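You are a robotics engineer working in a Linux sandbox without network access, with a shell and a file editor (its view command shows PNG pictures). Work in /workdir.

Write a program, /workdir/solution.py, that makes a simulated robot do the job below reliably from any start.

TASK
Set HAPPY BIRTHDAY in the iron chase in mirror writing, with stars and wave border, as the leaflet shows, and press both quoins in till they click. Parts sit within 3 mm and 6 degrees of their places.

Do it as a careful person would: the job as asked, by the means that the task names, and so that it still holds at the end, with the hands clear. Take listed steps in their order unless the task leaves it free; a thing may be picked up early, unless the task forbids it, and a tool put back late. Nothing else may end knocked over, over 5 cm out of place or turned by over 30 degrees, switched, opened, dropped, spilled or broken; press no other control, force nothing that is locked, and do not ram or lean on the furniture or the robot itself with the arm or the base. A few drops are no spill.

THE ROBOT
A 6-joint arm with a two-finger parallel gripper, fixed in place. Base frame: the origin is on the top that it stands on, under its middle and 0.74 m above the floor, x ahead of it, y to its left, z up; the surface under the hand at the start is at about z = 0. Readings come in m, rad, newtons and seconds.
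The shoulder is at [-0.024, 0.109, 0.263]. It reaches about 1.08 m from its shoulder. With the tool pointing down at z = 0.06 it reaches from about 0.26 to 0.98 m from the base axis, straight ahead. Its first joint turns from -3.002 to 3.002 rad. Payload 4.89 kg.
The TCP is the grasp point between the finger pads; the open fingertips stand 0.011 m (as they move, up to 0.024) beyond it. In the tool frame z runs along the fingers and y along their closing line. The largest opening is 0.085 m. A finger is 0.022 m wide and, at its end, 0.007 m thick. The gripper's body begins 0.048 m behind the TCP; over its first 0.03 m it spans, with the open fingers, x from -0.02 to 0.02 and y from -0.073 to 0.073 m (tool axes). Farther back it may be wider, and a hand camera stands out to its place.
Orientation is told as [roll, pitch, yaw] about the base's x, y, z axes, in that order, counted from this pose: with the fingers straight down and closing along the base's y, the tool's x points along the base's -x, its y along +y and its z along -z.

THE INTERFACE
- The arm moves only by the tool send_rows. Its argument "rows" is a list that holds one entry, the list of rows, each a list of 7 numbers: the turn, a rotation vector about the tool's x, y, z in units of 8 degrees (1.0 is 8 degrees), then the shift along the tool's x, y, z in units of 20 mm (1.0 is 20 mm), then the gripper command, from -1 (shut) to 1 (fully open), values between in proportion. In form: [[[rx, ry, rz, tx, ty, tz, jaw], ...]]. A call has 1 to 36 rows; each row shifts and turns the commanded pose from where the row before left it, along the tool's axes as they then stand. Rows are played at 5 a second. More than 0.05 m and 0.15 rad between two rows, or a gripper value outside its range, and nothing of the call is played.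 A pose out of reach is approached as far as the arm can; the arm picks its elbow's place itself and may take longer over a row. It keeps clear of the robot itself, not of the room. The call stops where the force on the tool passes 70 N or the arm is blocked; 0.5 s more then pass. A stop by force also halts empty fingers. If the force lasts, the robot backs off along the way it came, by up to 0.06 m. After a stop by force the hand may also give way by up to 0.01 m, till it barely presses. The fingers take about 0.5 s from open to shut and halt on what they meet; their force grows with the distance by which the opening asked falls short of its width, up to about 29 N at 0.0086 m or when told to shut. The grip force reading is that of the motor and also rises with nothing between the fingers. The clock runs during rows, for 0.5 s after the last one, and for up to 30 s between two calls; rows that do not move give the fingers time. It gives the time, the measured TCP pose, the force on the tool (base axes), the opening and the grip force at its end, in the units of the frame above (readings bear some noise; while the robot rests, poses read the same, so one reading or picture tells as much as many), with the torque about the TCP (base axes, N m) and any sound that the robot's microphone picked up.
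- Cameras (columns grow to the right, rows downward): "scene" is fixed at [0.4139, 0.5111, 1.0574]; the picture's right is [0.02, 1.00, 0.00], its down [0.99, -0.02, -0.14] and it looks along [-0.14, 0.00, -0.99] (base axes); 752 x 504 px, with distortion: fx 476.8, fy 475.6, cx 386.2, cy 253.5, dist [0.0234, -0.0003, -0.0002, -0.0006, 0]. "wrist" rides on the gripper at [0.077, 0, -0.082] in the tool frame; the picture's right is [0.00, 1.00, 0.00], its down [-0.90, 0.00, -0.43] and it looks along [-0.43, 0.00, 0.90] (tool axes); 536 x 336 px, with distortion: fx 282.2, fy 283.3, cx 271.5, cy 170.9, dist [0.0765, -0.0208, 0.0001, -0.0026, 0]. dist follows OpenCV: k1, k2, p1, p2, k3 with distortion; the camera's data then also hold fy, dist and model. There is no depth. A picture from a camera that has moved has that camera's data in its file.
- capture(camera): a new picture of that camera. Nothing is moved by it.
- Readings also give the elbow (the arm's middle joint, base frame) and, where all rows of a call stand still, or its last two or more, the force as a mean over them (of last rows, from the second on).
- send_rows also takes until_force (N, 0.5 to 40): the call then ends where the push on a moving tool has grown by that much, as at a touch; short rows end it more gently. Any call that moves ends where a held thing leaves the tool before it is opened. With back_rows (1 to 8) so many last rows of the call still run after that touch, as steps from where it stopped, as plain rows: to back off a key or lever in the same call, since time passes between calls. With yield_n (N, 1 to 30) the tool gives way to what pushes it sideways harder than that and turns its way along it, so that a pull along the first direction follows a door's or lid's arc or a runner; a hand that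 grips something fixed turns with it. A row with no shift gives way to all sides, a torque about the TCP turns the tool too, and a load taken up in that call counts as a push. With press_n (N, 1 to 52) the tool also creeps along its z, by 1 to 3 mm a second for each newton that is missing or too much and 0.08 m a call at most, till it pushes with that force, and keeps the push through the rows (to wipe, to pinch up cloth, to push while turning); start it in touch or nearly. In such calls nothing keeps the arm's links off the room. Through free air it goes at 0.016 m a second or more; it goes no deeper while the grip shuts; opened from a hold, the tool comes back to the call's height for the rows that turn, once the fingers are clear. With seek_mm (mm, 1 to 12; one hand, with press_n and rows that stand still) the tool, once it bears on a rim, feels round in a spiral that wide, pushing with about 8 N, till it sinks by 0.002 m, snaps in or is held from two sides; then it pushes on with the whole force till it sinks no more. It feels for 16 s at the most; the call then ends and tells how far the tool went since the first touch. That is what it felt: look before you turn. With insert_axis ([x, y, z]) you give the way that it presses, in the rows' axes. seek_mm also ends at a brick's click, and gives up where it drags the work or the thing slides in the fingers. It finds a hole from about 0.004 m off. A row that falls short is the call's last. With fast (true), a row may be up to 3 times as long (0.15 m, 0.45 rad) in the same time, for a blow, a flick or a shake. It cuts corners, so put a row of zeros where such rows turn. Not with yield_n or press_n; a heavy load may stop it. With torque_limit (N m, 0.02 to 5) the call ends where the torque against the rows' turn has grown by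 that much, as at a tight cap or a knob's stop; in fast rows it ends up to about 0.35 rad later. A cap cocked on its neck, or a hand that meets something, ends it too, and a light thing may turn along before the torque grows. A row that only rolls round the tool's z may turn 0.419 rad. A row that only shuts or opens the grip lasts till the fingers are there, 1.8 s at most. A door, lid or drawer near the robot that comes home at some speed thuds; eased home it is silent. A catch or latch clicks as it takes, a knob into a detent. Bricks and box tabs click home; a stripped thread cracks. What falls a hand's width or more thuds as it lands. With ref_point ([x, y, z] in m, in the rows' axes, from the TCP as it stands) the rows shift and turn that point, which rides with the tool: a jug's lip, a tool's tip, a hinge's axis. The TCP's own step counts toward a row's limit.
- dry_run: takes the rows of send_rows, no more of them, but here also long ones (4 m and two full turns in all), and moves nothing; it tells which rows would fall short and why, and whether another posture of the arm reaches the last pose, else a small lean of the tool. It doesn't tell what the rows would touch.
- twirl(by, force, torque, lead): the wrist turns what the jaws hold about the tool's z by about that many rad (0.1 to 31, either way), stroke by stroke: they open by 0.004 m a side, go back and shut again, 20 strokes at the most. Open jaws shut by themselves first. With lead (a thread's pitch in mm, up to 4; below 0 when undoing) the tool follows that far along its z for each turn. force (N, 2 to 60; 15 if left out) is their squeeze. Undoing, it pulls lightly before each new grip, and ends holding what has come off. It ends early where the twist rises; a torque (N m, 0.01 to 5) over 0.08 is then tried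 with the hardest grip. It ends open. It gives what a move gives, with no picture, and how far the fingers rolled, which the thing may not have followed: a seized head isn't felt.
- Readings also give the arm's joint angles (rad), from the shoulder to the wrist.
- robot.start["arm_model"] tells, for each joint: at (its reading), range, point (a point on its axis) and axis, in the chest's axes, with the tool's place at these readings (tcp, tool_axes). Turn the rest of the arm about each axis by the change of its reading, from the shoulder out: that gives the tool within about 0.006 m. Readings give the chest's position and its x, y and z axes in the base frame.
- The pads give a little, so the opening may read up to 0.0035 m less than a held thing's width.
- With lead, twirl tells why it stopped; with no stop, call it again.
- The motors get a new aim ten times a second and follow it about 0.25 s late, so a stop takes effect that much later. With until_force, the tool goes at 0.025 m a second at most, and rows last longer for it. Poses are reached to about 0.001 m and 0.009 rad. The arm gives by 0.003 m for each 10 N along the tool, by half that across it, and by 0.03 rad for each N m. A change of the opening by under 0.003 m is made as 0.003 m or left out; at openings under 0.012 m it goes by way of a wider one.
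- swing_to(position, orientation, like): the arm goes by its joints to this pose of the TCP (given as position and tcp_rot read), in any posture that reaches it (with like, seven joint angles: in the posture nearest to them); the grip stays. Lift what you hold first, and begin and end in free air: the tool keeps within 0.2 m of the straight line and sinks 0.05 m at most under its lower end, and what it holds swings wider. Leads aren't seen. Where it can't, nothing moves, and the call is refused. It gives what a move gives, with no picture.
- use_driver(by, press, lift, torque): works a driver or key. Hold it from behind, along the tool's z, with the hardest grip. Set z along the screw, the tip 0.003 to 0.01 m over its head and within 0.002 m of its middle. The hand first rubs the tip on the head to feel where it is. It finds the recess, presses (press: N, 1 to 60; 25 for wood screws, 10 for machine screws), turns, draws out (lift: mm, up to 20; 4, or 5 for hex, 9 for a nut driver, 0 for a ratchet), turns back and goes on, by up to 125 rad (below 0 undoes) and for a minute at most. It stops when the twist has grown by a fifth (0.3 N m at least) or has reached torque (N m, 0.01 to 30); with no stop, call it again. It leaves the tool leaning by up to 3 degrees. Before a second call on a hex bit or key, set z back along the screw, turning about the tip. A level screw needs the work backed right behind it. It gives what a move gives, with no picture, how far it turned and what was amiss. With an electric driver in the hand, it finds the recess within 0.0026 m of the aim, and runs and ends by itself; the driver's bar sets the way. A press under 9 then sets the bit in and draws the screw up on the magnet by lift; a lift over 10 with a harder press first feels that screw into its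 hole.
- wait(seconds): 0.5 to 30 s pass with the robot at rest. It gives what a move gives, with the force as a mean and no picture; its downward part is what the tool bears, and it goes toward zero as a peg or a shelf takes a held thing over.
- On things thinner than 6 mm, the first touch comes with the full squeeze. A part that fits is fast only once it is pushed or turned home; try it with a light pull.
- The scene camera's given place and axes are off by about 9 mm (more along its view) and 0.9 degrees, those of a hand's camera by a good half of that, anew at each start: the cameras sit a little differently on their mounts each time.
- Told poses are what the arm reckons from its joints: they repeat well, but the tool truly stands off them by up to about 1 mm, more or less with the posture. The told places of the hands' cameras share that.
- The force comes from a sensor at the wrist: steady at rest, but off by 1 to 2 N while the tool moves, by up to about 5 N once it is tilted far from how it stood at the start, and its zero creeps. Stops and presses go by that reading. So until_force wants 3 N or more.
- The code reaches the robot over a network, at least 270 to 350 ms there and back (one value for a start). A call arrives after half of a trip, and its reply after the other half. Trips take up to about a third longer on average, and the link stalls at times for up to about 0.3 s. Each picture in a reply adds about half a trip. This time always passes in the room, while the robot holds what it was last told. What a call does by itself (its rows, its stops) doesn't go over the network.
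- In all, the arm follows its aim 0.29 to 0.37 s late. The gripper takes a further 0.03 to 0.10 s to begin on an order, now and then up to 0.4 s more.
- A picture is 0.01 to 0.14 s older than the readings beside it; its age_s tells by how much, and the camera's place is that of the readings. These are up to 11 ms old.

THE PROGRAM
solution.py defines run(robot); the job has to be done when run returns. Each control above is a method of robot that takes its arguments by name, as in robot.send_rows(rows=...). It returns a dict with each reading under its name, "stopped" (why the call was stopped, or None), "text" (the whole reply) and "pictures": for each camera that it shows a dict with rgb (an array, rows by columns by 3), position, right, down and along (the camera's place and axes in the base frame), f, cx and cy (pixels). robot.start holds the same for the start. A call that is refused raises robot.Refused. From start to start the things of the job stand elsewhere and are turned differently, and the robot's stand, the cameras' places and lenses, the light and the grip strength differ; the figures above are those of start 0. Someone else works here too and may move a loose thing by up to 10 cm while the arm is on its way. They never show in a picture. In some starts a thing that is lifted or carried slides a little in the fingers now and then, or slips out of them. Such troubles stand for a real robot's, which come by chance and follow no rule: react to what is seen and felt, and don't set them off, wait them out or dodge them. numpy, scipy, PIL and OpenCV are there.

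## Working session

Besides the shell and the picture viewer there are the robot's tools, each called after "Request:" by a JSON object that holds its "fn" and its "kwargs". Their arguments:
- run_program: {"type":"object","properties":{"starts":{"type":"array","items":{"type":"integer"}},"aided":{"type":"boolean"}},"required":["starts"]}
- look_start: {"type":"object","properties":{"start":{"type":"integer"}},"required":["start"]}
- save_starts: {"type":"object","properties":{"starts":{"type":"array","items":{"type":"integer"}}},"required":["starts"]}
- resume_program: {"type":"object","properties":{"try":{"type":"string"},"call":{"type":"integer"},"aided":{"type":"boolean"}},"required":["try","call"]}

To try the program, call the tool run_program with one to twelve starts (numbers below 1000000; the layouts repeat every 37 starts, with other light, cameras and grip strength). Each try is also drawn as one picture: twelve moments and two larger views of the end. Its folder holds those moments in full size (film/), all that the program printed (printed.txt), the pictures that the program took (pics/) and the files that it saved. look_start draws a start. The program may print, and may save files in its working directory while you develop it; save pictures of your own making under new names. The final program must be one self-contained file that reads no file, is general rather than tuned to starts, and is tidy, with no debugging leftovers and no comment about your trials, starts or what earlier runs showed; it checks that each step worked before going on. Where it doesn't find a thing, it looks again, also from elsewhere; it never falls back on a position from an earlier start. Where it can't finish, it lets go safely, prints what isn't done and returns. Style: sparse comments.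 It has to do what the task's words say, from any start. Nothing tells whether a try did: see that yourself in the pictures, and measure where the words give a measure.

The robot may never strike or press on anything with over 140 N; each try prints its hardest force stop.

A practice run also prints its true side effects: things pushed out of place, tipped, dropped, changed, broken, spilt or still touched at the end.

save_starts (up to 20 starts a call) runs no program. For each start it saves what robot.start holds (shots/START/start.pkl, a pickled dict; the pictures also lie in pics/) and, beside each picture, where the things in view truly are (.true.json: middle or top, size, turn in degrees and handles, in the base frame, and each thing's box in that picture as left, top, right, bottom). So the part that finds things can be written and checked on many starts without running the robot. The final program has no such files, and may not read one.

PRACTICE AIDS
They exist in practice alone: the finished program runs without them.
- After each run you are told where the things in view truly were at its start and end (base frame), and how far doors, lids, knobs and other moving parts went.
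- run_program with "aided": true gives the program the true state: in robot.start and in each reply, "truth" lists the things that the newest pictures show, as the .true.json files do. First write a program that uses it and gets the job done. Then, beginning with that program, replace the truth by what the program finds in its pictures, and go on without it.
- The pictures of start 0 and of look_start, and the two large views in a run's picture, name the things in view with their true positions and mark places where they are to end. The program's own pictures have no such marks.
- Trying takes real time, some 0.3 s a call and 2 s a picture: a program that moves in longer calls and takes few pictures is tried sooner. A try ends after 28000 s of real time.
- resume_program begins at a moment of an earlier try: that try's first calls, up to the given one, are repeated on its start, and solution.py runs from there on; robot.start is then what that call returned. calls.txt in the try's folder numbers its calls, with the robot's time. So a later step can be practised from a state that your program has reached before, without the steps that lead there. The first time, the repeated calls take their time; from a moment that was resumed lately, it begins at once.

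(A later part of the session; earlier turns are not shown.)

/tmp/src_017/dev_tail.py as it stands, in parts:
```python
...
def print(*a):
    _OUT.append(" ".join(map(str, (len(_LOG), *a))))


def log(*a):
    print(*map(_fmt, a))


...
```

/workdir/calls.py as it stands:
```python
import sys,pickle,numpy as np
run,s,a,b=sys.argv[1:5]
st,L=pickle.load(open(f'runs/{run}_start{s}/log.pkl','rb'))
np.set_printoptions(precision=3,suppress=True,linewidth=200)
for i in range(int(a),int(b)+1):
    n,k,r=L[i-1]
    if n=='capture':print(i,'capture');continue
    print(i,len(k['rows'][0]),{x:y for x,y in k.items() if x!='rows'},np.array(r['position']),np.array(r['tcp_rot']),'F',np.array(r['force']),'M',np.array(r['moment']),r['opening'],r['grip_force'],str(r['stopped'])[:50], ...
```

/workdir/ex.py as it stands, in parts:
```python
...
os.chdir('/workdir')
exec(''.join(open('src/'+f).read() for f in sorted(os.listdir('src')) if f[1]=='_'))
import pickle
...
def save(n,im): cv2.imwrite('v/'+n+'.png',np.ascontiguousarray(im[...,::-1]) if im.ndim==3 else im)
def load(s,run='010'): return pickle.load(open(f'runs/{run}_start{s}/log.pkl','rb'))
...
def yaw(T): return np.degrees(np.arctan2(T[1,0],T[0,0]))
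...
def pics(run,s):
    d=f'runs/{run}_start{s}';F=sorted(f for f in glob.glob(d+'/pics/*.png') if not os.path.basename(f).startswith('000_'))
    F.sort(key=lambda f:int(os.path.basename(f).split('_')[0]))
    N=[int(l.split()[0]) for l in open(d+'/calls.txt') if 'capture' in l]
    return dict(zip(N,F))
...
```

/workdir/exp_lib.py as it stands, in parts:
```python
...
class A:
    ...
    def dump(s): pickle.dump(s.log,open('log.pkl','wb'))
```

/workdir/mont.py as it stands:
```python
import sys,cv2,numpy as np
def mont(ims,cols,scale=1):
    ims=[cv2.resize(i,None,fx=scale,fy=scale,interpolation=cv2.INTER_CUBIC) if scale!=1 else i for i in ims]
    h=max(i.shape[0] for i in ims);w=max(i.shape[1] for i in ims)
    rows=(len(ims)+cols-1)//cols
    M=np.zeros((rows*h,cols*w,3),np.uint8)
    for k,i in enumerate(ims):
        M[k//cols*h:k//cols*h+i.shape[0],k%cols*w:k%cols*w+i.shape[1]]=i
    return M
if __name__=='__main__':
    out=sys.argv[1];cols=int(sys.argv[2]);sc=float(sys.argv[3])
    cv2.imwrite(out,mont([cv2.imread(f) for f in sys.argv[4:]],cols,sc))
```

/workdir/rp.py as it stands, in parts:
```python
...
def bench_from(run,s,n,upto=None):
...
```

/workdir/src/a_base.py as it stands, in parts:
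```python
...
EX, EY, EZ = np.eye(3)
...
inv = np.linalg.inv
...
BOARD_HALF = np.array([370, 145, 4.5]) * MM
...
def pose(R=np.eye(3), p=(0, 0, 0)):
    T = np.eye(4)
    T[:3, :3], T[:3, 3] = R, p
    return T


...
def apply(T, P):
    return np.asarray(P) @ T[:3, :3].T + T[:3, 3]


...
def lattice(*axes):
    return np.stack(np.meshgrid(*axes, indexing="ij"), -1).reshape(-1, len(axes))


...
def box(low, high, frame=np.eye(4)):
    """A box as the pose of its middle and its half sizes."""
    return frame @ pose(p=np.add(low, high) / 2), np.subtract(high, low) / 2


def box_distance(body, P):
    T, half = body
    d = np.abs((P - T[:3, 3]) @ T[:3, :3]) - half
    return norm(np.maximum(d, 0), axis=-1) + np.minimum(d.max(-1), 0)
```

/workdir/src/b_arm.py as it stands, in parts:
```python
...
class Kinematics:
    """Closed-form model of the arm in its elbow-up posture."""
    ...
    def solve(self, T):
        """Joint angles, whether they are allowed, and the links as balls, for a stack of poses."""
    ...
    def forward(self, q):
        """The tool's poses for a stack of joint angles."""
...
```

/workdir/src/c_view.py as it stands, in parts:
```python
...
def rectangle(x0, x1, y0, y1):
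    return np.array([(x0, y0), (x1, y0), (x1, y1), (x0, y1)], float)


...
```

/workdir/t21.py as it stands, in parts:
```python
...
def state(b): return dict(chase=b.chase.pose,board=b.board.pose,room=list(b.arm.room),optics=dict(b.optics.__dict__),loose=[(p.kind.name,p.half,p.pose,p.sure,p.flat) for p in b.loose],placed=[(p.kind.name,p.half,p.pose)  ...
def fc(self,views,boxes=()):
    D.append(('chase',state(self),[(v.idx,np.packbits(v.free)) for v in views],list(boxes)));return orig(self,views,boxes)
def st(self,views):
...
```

View /workdir/v/m.png

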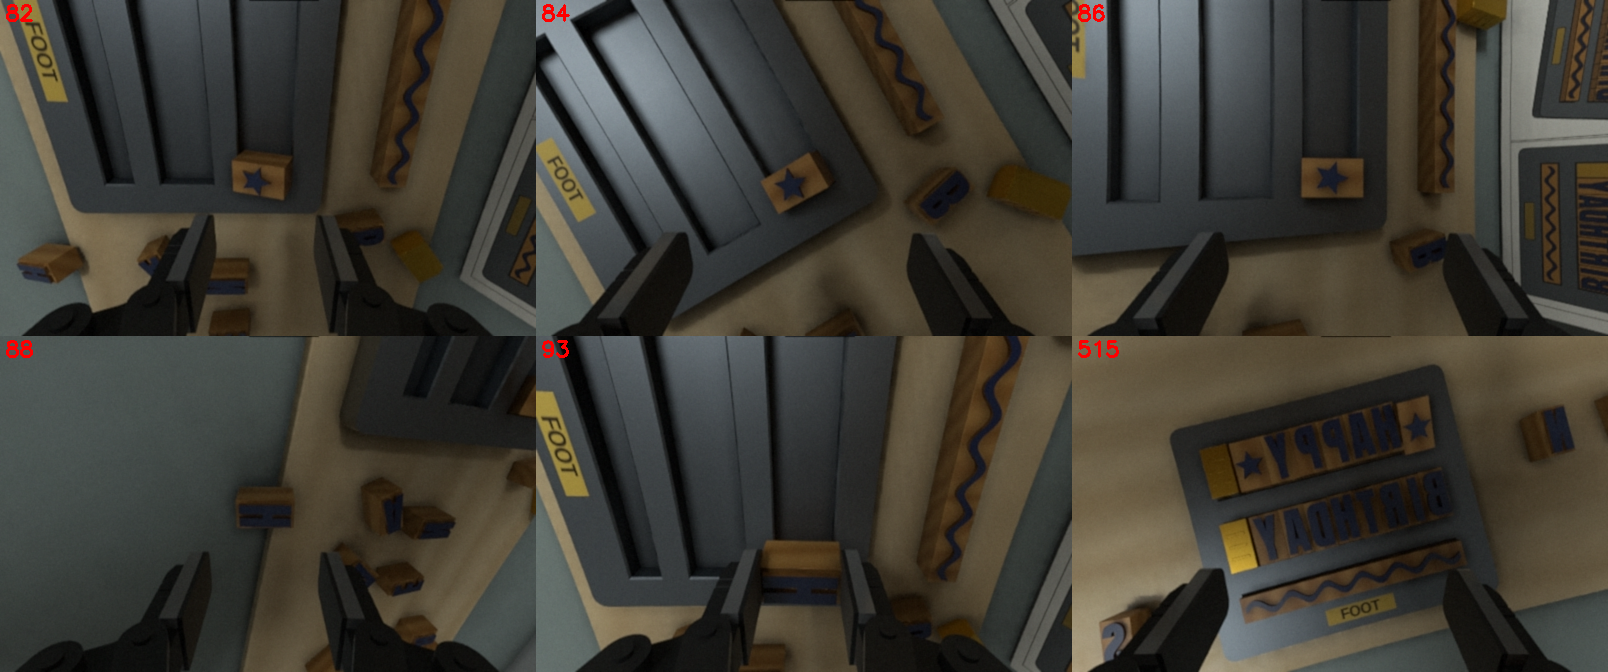

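```bash
cd /workdir && sed -n '22,48p' runs/018_start27/out.txt | cut -c1-150; python3 calls.py 018 27 69 81 | cut -c1-60,130-330; python3 calls.py 018 27 69 81 | grep -v press_n | cut -c1-200
```

```text
68 confirm * True <* e0.78 L0.98 v1 flat > [ 0.  -0.   1.  -0.7 -0.5 -0. ]
70 grip 34.0m 34.0m [-0.   0.  -1.4  0.3 -0.6 -0. ]
73 inspect True <* e0.44 L0.95 v1 > [ 0.  36.5 -0.1 -0.  -0.2  0.1]
73 chase [ 49.5  72.4 107.7] [-0.4  0.7  4.4 -3.2  1.5  2.6]
74 brink False [-5.2  1.2 14.4] bias 0.0m
76 sink 4 True [-5.  -0.2  7.2] [-1.0, -0.1, 0.6]
77 sink 8 True [-4.6 -0.7  6.7] [-0.6, -0.1, 1.0]
79 slide False [ 2.6 -0.   8.1] [-0.8, 0.3, -0.5]
82 seated * False <* e0.07 L0.47 v1 > [ 15.1 -20.6 -39.3   1.3  -2.3   0.5] [ 59.   84.2 123.1]
84 closely * [False] <* e0.07 L0.49 v1 > [ 3.6 -0.2 -6.2  0.8 -2.1  0.2]
86 closely * [False, True] <* e0.58 L0.98 v1 > [18.3  1.3  6.1 -0.2 -2.5 -1.1]
88 confirm H True <H e0.88 L0.94 v1 > [12.9 14.5  1.1 -0.7 -0.3 -0.3]
90 grip 34.0m 34.0m [-0.7 -1.4 -5.9  0.6  1.2  0.6]
93 inspect True <H e0.53 L0.90 v1 > [-0.4 -7.3  0.5 -1.5  0.1  1.4]
93 chase [47.3 39.1 88.8] [-13.7   3.8  -0.7  -1.2   1.8   1.3]
94 brink False [-5.1  0.4 14.1] bias -0.5m
96 sink 4 True [-5.1 -0.8  8.9] [-0.1, 0.2, -0.5]
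97 sink 8 False [-4.5 -0.7 -0.4] [0.2, 0.6, 2.0]
99 slide False [ 1.1 -0.6  0.7] [-2.6, -1.0, 0.4]
102 seated H True <H e0.85 L0.98 v1 > [  1.5 -30.4  -0.    0.3  -0.9  -1.2] [ 50.2  66.9 105.6]
104 confirm A True <A e0.80 L0.96 v1 flat > [-0.  -0.   0.2 -0.3 -0.3  0. ]
106 grip 0.0m 34.0m [ 4.  -2.   2.2  0.7 -0.3 -0. ]
107 Looking again: 'A' is not between the fingers as planned
107 trouble 302.80 
118 closely * [True] <* e0.60 L0.94 v1 > [35.   2.8  2.   1.1 -4.8 -1. ]
118 part <wave e0.63 L0.90 v5 sure flat > [ 0.2 94.7 16. ] [  -0.    0. 1000.]
118 part <S e0.47 L0.92 v3 sure flat > [-164.7  -84.9   16. ] [  -0.    0. 1000.]
69 13 {'until_force': 8} [ 0.369 -0.245  0.046] [ 0.     0.0
70 2 {} [ 0.369 -0.245  0.046] [ 0.     0.    -0.714] F [0.4
71 4 {} [ 0.369 -0.245  0.101] [ 0.     0.002 -0.714] F [ 0.
72 9 {} [ 0.32  -0.572  0.093] [ 0.     0.004 -1.569] F [ 0.
73 capture
74 6 {'until_force': 7} [ 0.323 -0.568  0.071] [ 0.     0.00
75 1 {} [ 0.321 -0.569  0.071] [ 0.     0.005 -1.571] F [0.2
76 16 {'until_force': 4} [ 0.321 -0.569  0.064] [ 0.     0.0d in row 10: the force on the tool changed b 
77 9 {'until_force': 8} [ 0.321 -0.569  0.063] [ 0.     0.00 in row 6: the force on the tool changed by 
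78 1 {} [ 0.322 -0.569  0.065] [ 0.     0.005 -1.569] F [-0.
79 8 {'until_force': 3.5} [ 0.322 -0.576  0.064] [ 0.     0.
80 2 {} [ 0.322 -0.576  0.064] [ 0.     0.005 -1.571] F [ 0.
81 4 {} [ 0.321 -0.575  0.119] [ 0.     0.004 -1.571] F [ 0.
69 13 {'until_force': 8} [ 0.369 -0.245  0.046] [ 0.     0.002 -0.714] F [ 0.3  0.  -0.2] M [0.   0.04 0.02] 0.0459 0.0 None 
70 2 {} [ 0.369 -0.245  0.046] [ 0.     0.    -0.714] F [0.4 0.  0.4] M [0.   0.06 0.02] 0.034 43.9 None 
71 4 {} [ 0.369 -0.245  0.101] [ 0.     0.002 -0.714] F [ 0.4 -0.1 -0.5] M [0.01 0.07 0.01] 0.034 43.8 None 
72 9 {} [ 0.32  -0.572  0.093] [ 0.     0.004 -1.569] F [ 0.2 -0.3 -0.3] M [0.04 0.04 0.  ] 0.034 43.5 None 
73 capture
74 6 {'until_force': 7} [ 0.323 -0.568  0.071] [ 0.     0.005 -1.571] F [-0.1  0.2 -0.5] M [-0.02  0.01  0.01] 0.034 44.2 None 
75 1 {} [ 0.321 -0.569  0.071] [ 0.     0.005 -1.571] F [0.2 0.4 0.2] M [-0.05  0.04  0.03] 0.034 43.2 None 
76 16 {'until_force': 4} [ 0.321 -0.569  0.064] [ 0.     0.004 -1.571] F [-1.  -0.1  0.6] M [-0.02  0.    0.01] 0.034 43.9 stopped in row 10: the force on the tool changed b 
77 9 {'until_force': 8} [ 0.321 -0.569  0.063] [ 0.     0.004 -1.571] F [-0.6 -0.1  1. ] M [-0.07  0.04  0.  ] 0.034 43.8 stopped in row 6: the force on the tool changed by 
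78 1 {} [ 0.322 -0.569  0.065] [ 0.     0.005 -1.569] F [-0.5  0.3  0.1] M [-0.04 -0.04  0.02] 0.034 43.4 None 
79 8 {'until_force': 3.5} [ 0.322 -0.576  0.064] [ 0.     0.005 -1.571] F [ 0.3  0.8 -0.5] M [-0.11  0.05  0.01] 0.034 43.8 None 
80 2 {} [ 0.322 -0.576  0.064] [ 0.     0.005 -1.571] F [ 0.5  0.4 -0.5] M [-0.06  0.07  0.02] 0.0429 0.1 None 
81 4 {} [ 0.321 -0.575  0.119] [ 0.     0.004 -1.571] F [ 0.5  0.8 -0.5] M [-0.1   0.08  0.  ] 0.0429 0.1 None 
```

```bash
cd /workdir && export OMP_NUM_THREADS=1 && cp -r src /tmp/src_018 && sed -i "s#exec(''.join(open('src/'+f).read() for f in sorted(os.listdir('src')) if f\[1\]=='_'))#SRC=os.environ.get('SRC','src');exec(''.join(open(SRC+'/'+f).read() for f in sorted(os.listdir(SRC)) if f[1]=='_'))#" ex.py && sed -i 's/def fc(self,views,boxes=()):/def fc(self,views,boxes=(),guesses=()):/; s/return orig(self,views,boxes)/return orig(self,views,boxes,guesses)/' t21.py && (SRC=/tmp/src_018 nohup sh -c 'python3 t21.py 018 27; python3 t21.py 018 6; python3 t21.py 018 15' > o1.txt 2>&1 &) ; (SRC=/tmp/src_018 nohup sh -c 'python3 t21.py 018 13; python3 t21.py 018 2 460' > o2.txt 2>&1 &); grep -h -A18 "SHUN\|BACK OUT" runs/018_start{2,15}/out.txt | grep "SHUN\|BACK\|joint\|force:\|position\|tcp_rot" | grep -v allow | cut -c1-110 | paste - - - - - | sed 's/\s\+/ /g'; grep -n "shift\|shove" runs/018_start2/out.txt | tail -12 | cut -c1-260
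```

```text
53 BACK OUT time: 139.5 position: [0.4045, -0.3531, 0.1065] tcp_rot: [-0.243, -0.005, -2.628] force: [1.0, 0.3, -0.1] grip_force: 0.0
joint angles: [-1.068, 0.41, 0.0, 1.983, 2.152, 1.58, 1.562] chest position: [0.0, 0.0001, 0.263] 453 SHUN time: 1132.5 position: [0.3933, -0.3365, 0.0597] tcp_rot: [0.01, 0.168, -2.012]
force: [-0.1, 0.7, -0.2] grip_force: 0.0 joint angles: [-1.148, 0.426, 0.0, 2.203, 2.529, 1.436, 0.859] chest position: [0.0, 0.0001, 0.263] [-1.148, 0.426, 0.0, 2.203, 2.529, 1.436, 0.859] 473 SHUN time: 1202.2
position: [0.3839, -0.3303, 0.0561] tcp_rot: [-0.005, -0.183, -0.419] force: [-0.4, 0.4, 0.6] grip_force: 0.1 joint angles: [-1.154, 0.421, 0.0, 2.391, 2.953, 1.452, -0.726]
chest position: [0.0, 0.0001, 0. [-1.154, 0.421, 0.0, 2.391, 2.953, 1.452, -0.726] 493 SHUN time: 1275.8 position: [0.384, -0.3299, 0.056] tcp_rot: [0.005, 0.187, 2.703] force: [-0.1, 0.5, 0.6]
grip_force: 0.2 joint angles: [-1.154, 0.422, 0.0, 2.395, 2.96, 1.452, 2.433] chest position: [0.0, 0.0001, 0.263] 513 SHUN time: 1356.3 position: [0.3926, -0.3384, 0.0607]
tcp_rot: [-0.005, -0.171, 1.147] force: [-0.2, 0.9, -0.6] grip_force: 0.1 joint angles: [-1.15, 0.426, 0.0, 2.192, 2.51, 1.44, -2.304] chest position: [0.0, 0.0001, 0.263]
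533 SHUN time: 1426.8 position: [0.3848, -0.3306, 0.0592] tcp_rot: [-0.007, -0.011, -0.429] force: [0.0, 0.1, 0.9] grip_force: 0.0
joint angles: [-1.089, 0.41, 0.0, 2.281, 2.704, 1.569, -0.66] chest position: [0.0, 0.0001, 0.263] 584 SHUN time: 1614.1 position: [0.3835, -0.3294, 0.0583] tcp_rot: [0.0, 0.007, 2.683]
force: [-0.2, -0.1, 0.4] grip_force: 0.0 joint angles: [-1.091, 0.41, 0.0, 2.281, 2.698, 1.567, 2.51] chest position: [0.0, 0.0001, 0.263] 633 SHUN time: 1781.2
position: [0.3939, -0.333, 0.0613] tcp_rot: [-0.008, -0.346, 1.152] force: [-0.3, 1.2, -0.7] grip_force: 0.0 joint angles: [-1.208, 0.447, 0.0, 2.142, 2.342, 1.323, -2.388]
chest position: [0.0, 0.0001, 0.2 [-1.208, 0.447, 0.0, 2.142, 2.342, 1.323, -2.388] 684 SHUN time: 1960.4 position: [0.3943, -0.3332, 0.0593] tcp_rot: [0.012, 0.348, -2.019] force: [-1.0, 0.9, -0.1]
grip_force: 0.0 joint angles: [-1.211, 0.449, 0.0, 2.15, 2.363, 1.314, 0.78] chest position: [0.0, 0.0001, 0.263] 734 SHUN time: 2136.7 position: [0.4036, -0.3394, 0.0661]
tcp_rot: [0.0, -0.185, -0.431] force: [-0.5, 0.8, 1.1] grip_force: 0.0 joint angles: [-1.122, 0.415, 0.0, 2.334, 2.892, 1.452, -0.682] chest position: [0.0, 0.0001, 0.263 [-1.122, 0.415, 0.0, 2.334, 2.892, 1.452, -0.682]
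178 SHUN time: 503.6 position: [0.5852, -0.3043, 0.0709] tcp_rot: [0.0, -0.005, -2.189] force: [0.1, -0.3, -0.3] grip_force: 29.3
joint angles: [-0.745, 0.602, 0.0, 1.843, 2.445, 1.578, 1.443] chest position: [-0.0001, 0.0001, 0.2628 [-0.745, 0.602, 0.0, 1.843, 2.445, 1.578, 1.443] 539 SHUN time: 1489.6 position: [0.5392, -0.0434, 0.072] tcp_rot: [-0.531, 0.232, -3.037]
force: [1.4, 0.3, 1.3] grip_force: 16.9 joint angles: [-0.651, 0.44, 0.0, 2.229, 2.431, 1.044, 2.258] chest position: [-0.0, 0.0001, 0.2628] 560 SHUN time: 1586.6
position: [0.5316, -0.0354, 0.0682] tcp_rot: [0.269, 0.518, -1.328] force: [1.0, 0.0, 0.9] grip_force: 21.5 joint angles: [-0.649, 0.438, 0.0, 2.257, 2.454, 1.04, 0.686]
chest position: [-0.0, 0.0001, 0.2628] 581 SHUN time: 1672.3 position: [0.5391, -0.0434, 0.0724] tcp_rot: [0.539, -0.229, 0.108] force: [0.8, -0.8, 0.9]
grip_force: 21.9 joint angles: [-0.653, 0.44, 0.0, 2.224, 2.414, 1.04, -0.894] chest position: [-0.0, 0.0001, 0.2628] 602 SHUN time: 1753.7 position: [0.5314, -0.0362, 0.0687]
tcp_rot: [-0.264, -0.516, 1.819] force: [1.2, -0.9, 0.4] grip_force: 21.9 joint angles: [-0.648, 0.436, 0.0, 2.251, 2.443, 1.045, -2.463] chest position: [-0.0, 0.0001, 0.2628] [-0.648, 0.436, 0.0, 2.251, 2.443, 1.045, -2.463]
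691 SHUN time: 2040.0 position: [0.5575, -0.2516, 0.0862] tcp_rot: [-0.026, -0.021, -0.619] force: [0.9, -0.4, 0.4] grip_force: 22.8
joint angles: [-0.7, 0.49, 0.0, 2.002, 2.515, 1.595, -0.08] chest position: [-0.0, 0.0001, 0.2628] [-0.7, 0.49, 0.0, 2.002, 2.515, 1.595, -0.08] 
160:320 shift <D e0.68 L0.93 v3 sure flat > [-1000.    -0.    -0.] [-180.9   30.3   13. ] lean 0.94 0.34 to [   0.    0. 1000.] [ 180. -120.   16.] 
189:384 shift <wave e0.73 L0.93 v5 sure flat > [   0.   -0. 1000.] [-9.  42.8 16. ] lean 0.34 0.34 to [   0.    0. 1000.] [-210.   60.   16.] 
207:420 shift <quoin e0.68 v3 sure flat [0.75, 0.65, 0.42, 0.28]> [1000.   -0.   -0.] [177.2 111.8  13.5] lean 0.64 0.77 to [   0.    0. 1000.] [-120.    60.    15.5] 
220:450 shift <quoin e0.69 v3 sure flat [0.68, 0.55, 0.5, 0.39]> [1000.    0.    0.] [-177.1  140.1   13.5] lean 0.98 0.98 to [1000.    0.    0.] [ 0.  60.  13.5] 
240:470 shift <quoin e0.67 v4 sure flat [0.72, 0.62, 0.56, 0.43]> [1000.   -0.    0.] [-177.5  140.4   13.5] lean 0.98 0.98 to [1000.    0.    0.] [30.  60.  13.5] 
260:490 shift <quoin e0.71 v4 sure flat [0.73, 0.61, 0.5, 0.44]> [1000.   -0.    0.] [-177.5  140.3   13.5] lean 0.98 0.98 to [1000.    0.    0.] [30.  60.  13.5] 
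281:510 shift <quoin e0.71 v4 sure flat [0.72, 0.61, 0.48, 0.45]> [1000.   -0.    0.] [-177.5  140.2   13.5] lean 0.98 0.98 to [1000.    0.    0.] [90.  30.  13.5] 
302:530 shift <quoin e0.68 v4 sure flat [0.73, 0.61, 0.5, 0.41]> [1000.   -0.   -0.] [-177.7  140.3   13.5] lean 1.00 1.00 to [1000.    0.    0.] [-120.    90.    13.5] 
323:580 shift <quoin e0.70 v5 sure flat [0.7, 0.61, 0.48, 0.45]> [1000.   -0.   -0.] [-177.3  139.6   13.5] lean 1.00 1.00 to [1000.    0.    0.] [-120.    90.    13.5] 
344:630 shift <quoin e0.71 v5 sure flat [0.69, 0.6, 0.49, 0.46]> [1000.   -0.   -0.] [-177.2  139.7   13.5] lean 0.94 0.94 to [1000.    0.    0.] [30.  60.  13.5] 
364:681 shift <quoin e0.71 v5 sure flat [0.69, 0.6, 0.47, 0.44]> [1000.   -0.   -0.] [-177.2  139.8   13.5] lean 0.94 0.94 to [1000.    0.    0.] [30.  60.  13.5] 
385:731 shift <quoin e0.65 v4 sure flat [0.7, 0.59, 0.51, 0.41]> [1000.    0.   -0.] [-177.2  139.8   13.5] lean 0.98 0.98 to [1000.    0.    0.] [90.  30.  13.5] 
```

```bash
cd /workdir && export OMP_NUM_THREADS=1 && grep -l "upper arm" runs/*/calls.txt runs/*/out.txt runs/*/printed.txt 2>/dev/null; ls *.pkl /tmp/*.pkl | tr '\n' ' '; python3 - <<'EOF'
import pickle,glob,json
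st,L=pickle.load(open('runs/018_start27/log.pkl','rb'))
print(st.keys()); print([ (t.get('name'),) for t in st['truth']][:30]); print(st['truth'][0]); print(L[1][2].keys())
print(json.load(open(glob.glob('shots/15/pics/*scene.true.json')[0]))[-1] if glob.glob('shots/15/pics/*scene.true.json') else glob.glob('shots/15/*'))
EOF
```

```text
runs/018_start15/out.txt
runs/018_start2/out.txt
runs/007_start15/printed.txt
runs/007_start2/printed.txt
runs/007_start22/printed.txt
runs/007_start6/printed.txt
runs/007_start8/printed.txt
runs/010_start6/printed.txt
runs/010_start8/printed.txt
runs/014_start6/printed.txt
runs/015_start8/printed.txt
/tmp/D_017_31.pkl /tmp/D_017_36.pkl /tmp/b_013_0.pkl /tmp/b_013_2.pkl /tmp/b_013_25.pkl /tmp/b_013_27.pkl /tmp/b_013_31.pkl /tmp/b_013_34.pkl /tmp/b_013_4.pkl /tmp/b_013_5.pkl /tmp/b_017_13.pkl /tmp/b_017_25.pkl /tmp/b_017_28.pkl /tmp/b_017_31.pkl /tmp/b_017_36.pkl /tmp/b_017_45.pkl /tmp/b_017_59.pkl /tmp/b_017_6.pkl /tmp/far25.pkl benches.pkl boards.pkl cal0.pkl cal10.pkl cal_3.pkl cal_b.pkl cal_l.pkl faces.pkl glyph.pkl letters.pkl dict_keys(['stopped', 'text', 'time', 'position', 'tcp_rot', 'force', 'moment', 'opening', 'grip_force', 'joint angles', 'elbow', 'chest position', 'chest axes', 'truth', 'pictures', 'arm_model'])
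[('iron chase',), ('star block',), ('letter h block',), ('letter a block',), ('letter p block',), ('letter p block',), ('letter y block',), ('star block',), ('letter b block',), ('letter i block',), ('letter r block',), ('letter t block',), ('letter h block',), ('letter d block',), ('letter a block',), ('letter y block',)]
{'name': 'iron chase', 'centre': [0.275, -0.51, 0.019], 'size': [0.201, 0.168, 0.019], 'yaw': -90.0, 'tilt': 0, 'foot_top_z': [0.009, 0.028]}
dict_keys(['stopped', 'text', 'time', 'position', 'tcp_rot', 'force', 'moment', 'opening', 'grip_force', 'joint angles', 'elbow', "joints allow a turn about the tool's z of", 'chest position', 'chest axes', 'truth', 'pictures'])Traceback (most recent call last):
  File "<stdin>", line 4, in <module>
KeyError: -1
```

View /workdir/runs/018_start15/film.png

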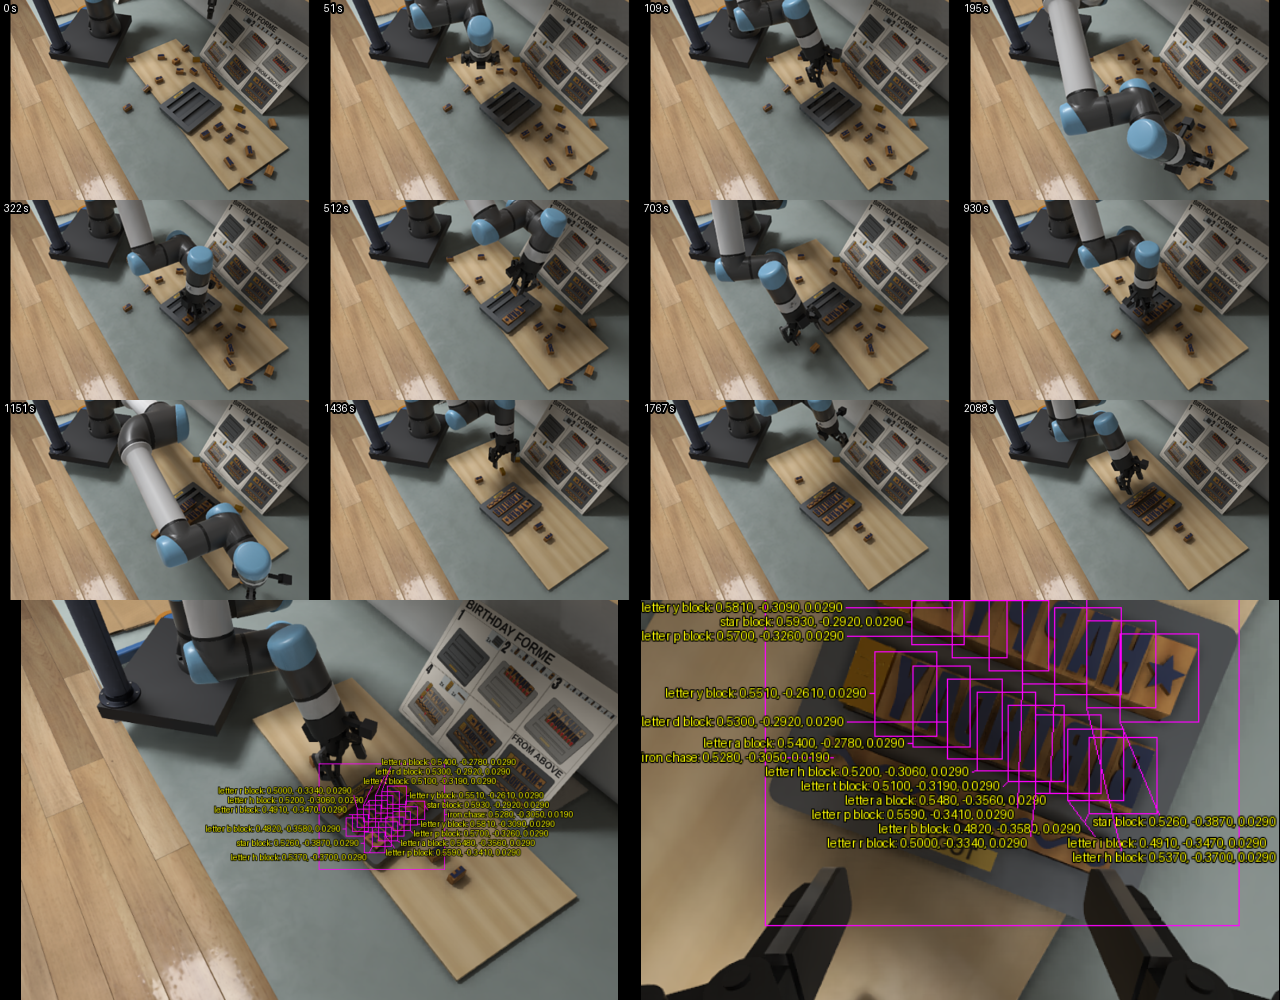

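```bash
cd /workdir && export OMP_NUM_THREADS=1 && cat > t25.py <<'EOF'
exec(open('/workdir/rp.py').read())
import re
out={}
for run,s in [('018',2),('018',15),('018',27),('018',6),('018',13),('017',6),('017',28),('017',45),('017',25),('017',31),('017',36),('010',6),('010',8),('010',5),('010',22),('010',2)]:
    st,L=pickle.load(open(f'runs/{run}_start{s}/log.pkl','rb'))
    try:
        K=sorted(pics(run,s));b=bench_from(run,s,K[20]);B=b.board.pose
    except Exception as e: print(run,s,e);continue
    R=[(np.array(r['joint angles']),np.array(r['elbow']),'upper arm' in str(r.get('stopped')),i+1) for i,(n,k,r) in enumerate(L) if 'joint angles' in r]
    out[run,s]=(B,b.arm.model.origin,R);print(run,s,B[:3,3],yaw(B),sum(r[2] for r in R),flush=True)
    del L,b
pickle.dump(out,open('/tmp/shelf.pkl','wb'))
EOF
sleep 200; cat o1.txt o2.txt; free -m | head -2
```

```text
Looking again: 'A' is not between the fingers as planned
27 512 515 43
Looking again: something is in the way of putting a part down
Looking again: stopped in row 10: the held thing left the tool; the commanded pose is now the measured one
13 528 531 42
               total        used        free      shared  buff/cache   available
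Mem:            3984        1037        2622          13         559        2947
```

```bash
cd /workdir && export OMP_NUM_THREADS=1 && timeout 570 python3 t25.py; cat o1.txt o2.txt | grep -v Looking
```

```text
018 2 [ 0.261 -0.511  0.004] -90.03658299503519 10
018 15 [ 0.546 -0.247  0.004] -44.96665812470933 6
018 27 [ 0.31  -0.511  0.005] -90.05944048878374 0
018 6 [ 0.311 -0.56   0.005] -90.0417900523882 0
018 13 [ 0.545 -0.107  0.005] -44.9331809908595 0
017 6 [ 0.311 -0.561  0.005] -90.04074402528275 0
017 28 [ 0.31  -0.51   0.004] -90.04435782575905 0
017 45 [ 0.31  -0.56   0.005] -90.020284754938 0
017 25 [0.176 0.616 0.004] 45.0148129773003 0
017 31 [0.176 0.614 0.005] 45.029746628629724 0
017 36 [0.177 0.616 0.004] 44.98178212515118 0
27 512 515 43
13 528 531 42Traceback (most recent call last):
  File "/workdir/t25.py", line 5, in <module>
    st,L=pickle.load(open(f'runs/{run}_start{s}/log.pkl','rb'))
    ^^^^
ValueError: too many values to unpack (expected 2)
```

```bash
cd /workdir && export OMP_NUM_THREADS=1 && python3 - <<'EOF'
import pickle
x=pickle.load(open('runs/010_start6/log.pkl','rb'));print(type(x),len(x));print([type(y) for y in x[:3]], [list(y.keys()) if isinstance(y,dict) else len(y) for y in x[:2]])
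EOF
sed -i "s/,('010',6),('010',8),('010',5),('010',22),('010',2)//" t25.py; timeout 570 python3 t25.py >/dev/null; cat o1.txt o2.txt | grep -v Looking; grep -h -i "upper arm" runs/0{07,10,14,15}*/printed.txt | cut -c1-250 | head -20
```

```text
<class 'tuple'> 3
[<class 'dict'>, <class 'numpy.ndarray'>, <class 'list'>] [['stopped', 'text', 'time', 'position', 'tcp_rot', 'force', 'moment', 'opening', 'grip_force', 'joint angles', 'elbow', 'chest position', 'chest axes', 'truth', 'pictures', 'arm_model'], 4]
27 512 515 43
6 514 517 42
13 528 531 42
Trying another viewpoint: stopped in row 9: the arm was blocked (upper arm on something outside); the commanded pose is now the measured one
2 460 784 36
trouble stopped in row 4: the arm was blocked (upper arm on something outside); the commanded pose is now the measured one survey
trouble stopped in row 2: the arm was blocked (upper arm on something outside); the commanded pose is now the measured one survey
trouble stopped in row 2: the arm was blocked (upper arm on something outside); the commanded pose is now the measured one survey
trouble stopped in row 2: the arm was blocked (upper arm on something outside); the commanded pose is now the measured one survey
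trouble stopped in row 4: the arm was blocked (upper arm on something outside); the commanded pose is now the measured one top letter y block
trouble stopped in row 3: the arm was blocked (upper arm on something outside); the commanded pose is now the measured one obl letter y block
trouble stopped in row 4: the arm was blocked (upper arm on something outside); the commanded pose is now the measured one q
trouble stopped in row 5: the arm was blocked (upper arm on something outside); the commanded pose is now the measured one survey
trouble stopped in row 3: the arm was blocked (upper arm on something outside); the commanded pose is now the measured one survey
trouble stopped in row 5: the arm was blocked (upper arm on something outside); the commanded pose is now the measured one top letter h block
trouble stopped in row 8: the arm was blocked (upper arm on something outside); the commanded pose is now the measured one top letter a block
trouble stopped in row 4: the arm was blocked (upper arm on something outside); the commanded pose is now the measured one q
trouble stopped in row 7: the arm was blocked (upper arm on something outside); the commanded pose is now the measured one q
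trouble stopped in row 4: the arm was blocked (upper arm on something outside); the commanded pose is now the measured one survey
trouble stopped in row 2: the arm was blocked (upper arm on something outside); the commanded pose is now the measured one survey
trouble stopped in row 2: the arm was blocked (upper arm on something outside); the commanded pose is now the measured one survey
trouble stopped in row 2: the arm was blocked (upper arm on something outside); the commanded pose is now the measured one survey
trouble stopped in row 8: the arm was blocked (upper arm on something outside); the commanded pose is now the measured one top star block
trouble stopped in row 5: the arm was blocked (upper arm on something outside); the commanded pose is now the measured one q
trouble stopped in row 4: the arm was blocked (upper arm on something outside); the commanded pose is now the measured one survey
```

```bash
cd /workdir && export OMP_NUM_THREADS=1 && ls runs/007_start15 runs/014_start6 runs/015_start8; cat > t26.py <<'EOF'
exec(open('/workdir/rp.py').read())
out=pickle.load(open('/tmp/shelf.pkl','rb'))
BD=pickle.load(open('boards.pkl','rb'));print(type(BD),len(BD), BD[15] if 15 in BD else list(BD.items())[:1])
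for (run,s),(B,o,R) in out.items():
    st=pickle.load(open(f'shots/{s%37}/start.pkl','rb'));m=Kinematics(st)
    bench=B@pose(p=-EZ*BOARD_HALF[2]);shelf=box((-2, 0.07, 0.535), (1, 0.5, 0.57), bench)
    q=np.array([np.delete(r[0],2) for r in R]);T=m.forward(q);_,_,links=m.solve(T)
    d=box_distance(shelf,links)-m.RADII;g=d.min(1);k=d.argmin(1);blk=np.array([r[2] for r in R])
    print(run,s,'base in bench',apply(inv(bench),o),'min free gap',np.sort(g[~blk])[:6]*1e3)
    for i in np.flatnonzero(blk): print('   ',R[i][3],q[i,:3],round(g[i]*1e3,1),k[i],apply(inv(bench),links[i,k[i]]), 'side.y %.2f'%((np.cross(EZ,[np.cos(q[i,0]),np.sin(q[i,0]),0]))@bench[:3,1]))
EOF
python3 t26.py
```

```text
runs/007_start15:
calls.txt
film
film.png
log.pkl
pics
printed.txt
solution.py

runs/014_start6:
calls.txt
film
film.png
pics
printed.txt
solution.py

runs/015_start8:
calls.txt
film
film.png
pics
printed.txt
solution.py
<class 'dict'> 37 [[ 0.695  0.719  0.     0.55 ]
 [-0.719  0.695 -0.    -0.264]
 [-0.     0.     1.     0.009]
 [ 0.     0.     0.     1.   ]]
018 2 base in bench [-0.511 -0.201  0.263] min free gap [11.51  12.099 13.094 14.506 15.384 15.384]
    53 [-1.068  0.41   1.983] 17.0 19 [-0.462 -0.009  0.575] side.y 0.88
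    453 [-1.148  0.426  2.203] 19.3 19 [-0.442 -0.011  0.573] side.y 0.91
    473 [-1.154  0.421  2.391] 20.4 19 [-0.442 -0.012  0.573] side.y 0.91
    493 [-1.154  0.422  2.395] 20.3 19 [-0.442 -0.012  0.573] side.y 0.91
    513 [-1.15   0.426  2.192] 19.5 19 [-0.442 -0.011  0.573] side.y 0.91
    533 [-1.089  0.41   2.281] 18.0 19 [-0.458 -0.01   0.575] side.y 0.89
    584 [-1.091  0.41   2.281] 18.2 19 [-0.457 -0.01   0.575] side.y 0.89
    633 [-1.208  0.447  2.142] 17.5 30 [-0.4    0.06   0.608] side.y 0.93
    684 [-1.211  0.449  2.15 ] 17.1 30 [-0.399  0.06   0.608] side.y 0.94
    734 [-1.122  0.415  2.334] 19.2 19 [-0.45  -0.011  0.574] side.y 0.90
018 15 base in bench [-0.518 -0.168  0.263] min free gap [1.686 1.686 1.686 1.686 2.978 3.214]
    178 [-0.745  0.602  1.843] 2.1 30 [-0.274  0.047  0.575] side.y 1.00
    539 [-0.651  0.44   2.229] 13.3 19 [-0.394 -0.005  0.571] side.y 0.99
    560 [-0.649  0.438  2.257] 13.2 19 [-0.395 -0.005  0.571] side.y 0.99
    581 [-0.653  0.44   2.224] 13.6 19 [-0.394 -0.006  0.571] side.y 0.99
    602 [-0.648  0.436  2.251] 13.1 19 [-0.396 -0.005  0.571] side.y 0.99
    691 [-0.7    0.49   2.002] 12.1 30 [-0.324  0.054  0.6  ] side.y 1.00
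018 27 base in bench [-0.511 -0.251  0.263] min free gap [ 2.171  2.173  3.413  3.413 10.339 10.52 ]
018 6 base in bench [-0.56  -0.251  0.263] min free gap [1.482 2.702 2.702 2.733 4.567 4.567]
018 13 base in bench [-0.419 -0.267  0.263] min free gap [ 7.244  7.244 10.4   11.066 11.202 12.309]
017 6 base in bench [-0.56  -0.251  0.263] min free gap [-0.746 -0.337  1.662  2.269  6.058  7.776]
017 28 base in bench [-0.509 -0.25   0.263] min free gap [ 3.41   3.41  12.545 12.546 12.787 12.903]
017 45 base in bench [-0.56  -0.25   0.263] min free gap [ 8.612  8.612  9.685 10.055 10.377 10.377]
017 25 base in bench [-0.518 -0.353  0.263] min free gap [ 2.637  2.637  5.995  6.547 10.341 11.38 ]
017 31 base in bench [-0.516 -0.352  0.263] min free gap [27.816 28.487 34.529 41.426 41.426 44.246]
017 36 base in bench [-0.518 -0.353  0.263] min free gap [11.402 21.993 22.2   22.262 25.305 26.002]
```

```bash
cd /workdir && export OMP_NUM_THREADS=1 && python3 - <<'EOF'
import pickle
x=pickle.load(open('runs/010_start6/log.pkl','rb'));print(x[1]);print([ (type(y),len(y)) for y in x[2][:4]]);y=x[2][0];print([type(z) if not isinstance(z,str) else z for z in y]); print([list(z.keys())[:12] for z in y if isinstance(z,dict)])
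x=pickle.load(open('runs/007_start15/log.pkl','rb'));print(type(x),len(x));y=x[1][0] if len(x)<4 else x[0];print([type(z) if not isinstance(z,str) else z for z in y]);print([list(z.keys())[:12] for z in y if isinstance(z,dict)])
EOF
head -5 runs/007_start15/calls.txt; grep -n -B1 -A3 "upper arm" runs/014_start6/printed.txt runs/015_start8/printed.txt | cut -c1-220 | head -30
```

```text
[[ 2.22044605e-16  1.00000000e+00  0.00000000e+00  3.22000000e-01]
 [-1.00000000e+00  2.22044605e-16  0.00000000e+00 -5.34000000e-01]
 [ 0.00000000e+00  0.00000000e+00  1.00000000e+00  9.00000000e-03]
 [ 0.00000000e+00  0.00000000e+00  0.00000000e+00  1.00000000e+00]]
[(<class 'tuple'>, 4), (<class 'tuple'>, 4), (<class 'tuple'>, 4), (<class 'tuple'>, 4)]
['survey', <class 'dict'>, <class 'dict'>, <class 'list'>]
[['stopped', 'text', 'time', 'position', 'tcp_rot', 'force', 'moment', 'opening', 'grip_force', 'joint angles', 'elbow', "joints allow a turn about the tool's z of"], ['position', 'right', 'down', 'along', 'f', 'cx', 'cy', 'fy', 'dist', 'model', 'age_s', 'rgb']]
<class 'tuple'> 3
[<class 'numpy.float64'>, <class 'numpy.float64'>, <class 'numpy.float64'>, <class 'numpy.float64'>]
[]
1 4.6 s send_rows
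2 5.0 s capture
3 7.3 s send_rows
4 7.7 s capture
5 9.7 s send_rows
runs/014_start6/printed.txt:1:{'position': [0.4311, -0.6339, 0.1962], 'tcp_rot': [-0.002, 0.428, 1.023], 'force': [-2.0, -0.4, 1.1], 'joint angles': [-1.108, 0.637, 0.0, 1.506, 2.381, 1.93, -2.175], 'elbow': [0.1789, -0.
--
runs/015_start8/printed.txt:1:{'position': [0.4437, -0.5566, 0.0918], 'tcp_rot': [-0.009, 0.201, -1.965], 'force': [0.3, -0.7, -0.1], 'joint angles': [-1.215, 0.723, 0.0, 1.497, 2.068, 1.442, 0.74], 'elbow': [0.1652, -0.
```

```bash
cd /workdir && export OMP_NUM_THREADS=1 && cat > t27.py <<'EOF'
exec(open('/workdir/rp.py').read())
out=pickle.load(open('/tmp/shelf.pkl','rb'))
BO={s%37:B for (run,s),(B,o,R) in out.items()};BO[22]=pickle.load(open('/tmp/b_017_59.pkl','rb'))[0];BO[5]=pickle.load(open('/tmp/b_013_5.pkl','rb'))[0]
def walk(x,acc):
    if isinstance(x,dict):
        if 'joint angles' in x: acc.append((np.array(x['joint angles']),'upper arm' in str(x.get('stopped'))))
    elif isinstance(x,(list,tuple)):
        for y in x: walk(y,acc)
data=[]
for (run,s),(B,o,R) in out.items(): data+=[(run,s,q[0],q[1],b) for q,e,b,i in R]
for run in ('007','010'):
    for s in (2,5,6,8,15,22):
        f=f'runs/{run}_start{s}/log.pkl'
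        if os.path.exists(f):
            acc=[];walk(pickle.load(open(f,'rb')),acc);data+=[(run,s,q[0],q[1],b) for q,b in acc]
data+=[('014',6,-1.108,.637,True),('015',8,-1.215,.723,True)]
rows=[]
for run,s,q1,q2,b in data:
    bench=BO[s%37]@pose(p=-EZ*BOARD_HALF[2]);ahead=np.array([np.cos(q1),np.sin(q1),0]);side=np.cross(EZ,ahead);u=ahead*np.sin(q2)+EZ*np.cos(q2);w=np.cross(side,u)
    F=inv(bench)@pose(np.c_[w,side,u],(0.06,0,0.263))
    rows.append((run,s,b,F,q1,q2))
pickle.dump(rows,open('/tmp/shelf2.pkl','wb'))
print(len(rows),sum(r[2] for r in rows),Kinematics(pickle.load(open('shots/2/start.pkl','rb'))).origin)
for run,s,b,F,q1,q2 in rows:
    if b:
        e=apply(F,[0,0,.425]);print(run,s,round(q1,3),round(q2,3),'elbow',e,'side',F[:3,1])
EOF
python3 t27.py
```

```text
5714 18 [0.06  0.    0.263]
018 2 -1.068 0.41 elbow [-0.362 -0.12   0.653] side [-0.482  0.876  0.   ]
018 2 -1.148 0.426 elbow [-0.35  -0.129  0.65 ] side [-0.411  0.912  0.   ]
018 2 -1.154 0.421 elbow [-0.352 -0.131  0.651] side [-0.405  0.914  0.   ]
018 2 -1.154 0.422 elbow [-0.351 -0.131  0.651] side [-0.405  0.914  0.   ]
018 2 -1.15 0.426 elbow [-0.35  -0.129  0.65 ] side [-0.409  0.913  0.   ]
018 2 -1.089 0.41 elbow [-0.36  -0.123  0.653] side [-0.464  0.886  0.   ]
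018 2 -1.091 0.41 elbow [-0.36  -0.123  0.653] side [-0.462  0.887  0.   ]
018 2 -1.208 0.447 elbow [-0.339 -0.136  0.646] side [-0.355  0.935  0.   ]
018 2 -1.211 0.449 elbow [-0.338 -0.136  0.646] side [-0.353  0.936  0.   ]
018 2 -1.122 0.415 elbow [-0.356 -0.127  0.652] side [-0.434  0.901  0.   ]
018 15 -0.745 0.602 elbow [-0.278 -0.16   0.613] side [-0.04   0.999  0.   ]
018 15 -0.651 0.44 elbow [-0.339 -0.145  0.648] side [-0.133  0.991  0.   ]
018 15 -0.649 0.438 elbow [-0.34  -0.145  0.648] side [-0.135  0.991  0.   ]
018 15 -0.653 0.44 elbow [-0.339 -0.145  0.648] side [-0.131  0.991  0.   ]
018 15 -0.648 0.436 elbow [-0.341 -0.145  0.648] side [-0.136  0.991  0.   ]
018 15 -0.7 0.49 elbow [-0.319 -0.152  0.638] side [-0.085  0.996  0.   ]
014 6 -1.108 0.637 elbow [-0.334 -0.138  0.605] side [-0.447  0.894  0.   ]
015 8 -1.215 0.723 elbow [-0.297 -0.152  0.582] side [-0.349  0.937  0.   ]
```

```bash
cd /workdir && export OMP_NUM_THREADS=1 && cat > t28.py <<'EOF'
exec(open('/workdir/rp.py').read())
from scipy.optimize import minimize
rows=pickle.load(open('/tmp/shelf2.pkl','rb'))
F=np.array([r[3] for r in rows]);blk=np.array([r[2] for r in rows]);Fi=inv(F)
xs=np.arange(-.62,-.1,.004)
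def gap(p,I):
    S,r,rho,y0,z0,z1,S0=p
    P=lattice(xs,(y0,),(z0,(z0+z1)/2,z1));X=P@Fi[I,:3,:3].transpose(0,2,1)+Fi[I,None,:3,3]
    a=np.hypot(X[...,0],X[...,2]-np.clip(X[...,2],0,.425))-r+rho;b=X[...,1]-(S0+(S-S0)*np.clip(X[...,2]/.425,0,1))+rho
    return (np.hypot(np.maximum(a,0),np.maximum(b,0))+np.minimum(np.maximum(a,b),0)-rho).min(1)
p0=np.array([.225,.06,.02,.075,.54,.56,.225]);g=gap(p0,np.arange(len(F)));near=np.flatnonzero((g<.025)&~blk);B=np.flatnonzero(blk)
print(len(near),(g[B]*1e3).round(1),np.sort(g[near])[:20]*1e3)
def cost(p): 
    return (gap(p,B)**2).sum()*1e6+(np.minimum(gap(p,near),0)**2).sum()*1e6+(((p-p0)/[.02,.01,.03,.01,.02,.02,.02])**2).sum()+1e6*max(p[2]-p[1],0)**2
for k in range(3):
    r=minimize(cost,p0+np.random.randn(7)*.005*k,method='Powell');p=r.x;g=gap(p,near)
    print(round(r.fun,1),(p*1e3).round(1),(gap(p,B)*1e3).round(1),[(rows[near[i]][:2],round(g[i]*1e3,1)) for i in np.argsort(g)[:8]])
EOF
python3 t28.py; cat o1.txt | grep -v Look
```

```text
621 [-6.9 -4.3 -3.1 -3.2 -4.1 -5.8 -5.6 -2.  -1.9 -4.5  9.3 -3.6 -3.8 -3.2 -3.8  2.6  1.2  2.5] [-15.11  -13.082 -11.39   -9.965  -9.765  -9.765  -9.471  -9.471  -9.239  -9.239  -9.167  -9.057  -9.03   -8.636  -8.521  -8.337  -8.221  -8.181
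  -8.083  -7.615]
290.6 [210.6  35.8  22.6  53.3 594.5 594.4 121.1] [ 0.1  2.   3.4  3.2  2.1  1.2  1.3  3.2  3.2  2.2  4.7  1.3  1.1  1.5  1.2  4.7 -4.1  3. ] [(('018', 15), np.float64(-4.7)), (('018', 15), np.float64(-4.5)), (('018', 2), np.float64(-4.3)), (('018', 15), np.float64(-3.1)), (('018', 15), np.float64(-3.1)), (('018', 15), np.float64(-2.2)), (('018', 15), np.float64(-2.2)), (('007', 5), np.float64(-2.2))]
352.9 [210.8  33.   18.3  55.8 500.2 594.9 138.2] [ 0.2  2.1  3.5  3.3  2.2  1.4  1.5  3.4  3.3  2.4  6.3  1.3  1.1  1.5  1.1  5.1 -2.1  5.1] [(('007', 5), np.float64(-5.6)), (('018', 15), np.float64(-4.6)), (('018', 15), np.float64(-4.4)), (('018', 2), np.float64(-4.1)), (('010', 8), np.float64(-3.1)), (('018', 15), np.float64(-3.1)), (('018', 15), np.float64(-3.1)), (('018', 15), np.float64(-2.5))]
304.6 [214.8  36.9  -5.4  63.9 516.8 589.2 138.7] [-1.   0.4  1.7  1.7  0.8 -0.1 -0.5  1.9  2.2  1.2  7.5  2.3  2.7  2.7  2.5  6.2 -2.9  2.1] [(('007', 5), np.float64(-8.3)), (('007', 5), np.float64(-3.9)), (('018', 2), np.float64(-3.4)), (('018', 15), np.float64(-2.5)), (('018', 15), np.float64(-2.3)), (('007', 5), np.float64(-1.8)), (('018', 2), np.float64(-1.6)), (('018', 15), np.float64(-1.5))]
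27 512 515 43
6 514 517 42
```

```bash
cd /workdir && export OMP_NUM_THREADS=1 && cat > t29.py <<'EOF'
exec(open('/workdir/rp.py').read())
rows=pickle.load(open('/tmp/shelf2.pkl','rb'))
groups={}
for r in rows: groups.setdefault({2:0,15:1,6:2,8:2,27:3,28:3}.get(r[1]%37,4),[]).append(r)
im=np.full((900,1400,3),255,np.uint8)
for g in range(4):
    R=groups[g];ox,oy=(g%2)*700,(g//2)*450
    c={0:-1.15,1:-.7,2:-1.1,3:-1.05}[g]
    for r in sorted(R,key=lambda r:r[2]):
        x,y=int(ox+350+(r[4]-c)*900),int(oy+430-(r[5]-.1)*480)
        if ox<x<ox+700 and oy<y<oy+450: cv2.circle(im,(x,y),3 if r[2] else 2,(255,0,0) if r[2] else (0,0,200),-1)
    st=pickle.load(open(f'shots/{R[0][1]%37}/start.pkl','rb'));m=Kinematics(st)
    r=R[0];ahead=np.array([np.cos(r[4]),np.sin(r[4]),0]);side=np.cross(EZ,ahead);u=ahead*np.sin(r[5])+EZ*np.cos(r[5])
    bench=pose(np.c_[np.cross(side,u),side,u],(0.06,0,0.263))@inv(r[3]);shelf=box((-2, 0.07, 0.535), (1, 0.5, 0.57), bench)
    Q=lattice(np.arange(c-.38,c+.38,.002),np.arange(.1,1,.01));q=np.c_[Q,np.tile([1.9,2.4,1.57,0],(len(Q),1))]
    d=(box_distance(shelf,m.solve(m.forward(q))[2][:,14:])-m.RADII[14:]).min(1)
    for a,b in Q[np.abs(d)<.0005]: cv2.circle(im,(int(ox+350+(a-c)*900),int(oy+430-(b-.1)*480)),1,(0,160,0),-1)
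    cv2.putText(im,str(R[0][1])+' q1c=%.2f'%c,(ox+5,oy+20),0,.6,(0,0,0));cv2.rectangle(im,(ox,oy),(ox+700,oy+450),(0,0,0))
save('m',im)
EOF
python3 t29.py
```

```text
(no output)
```

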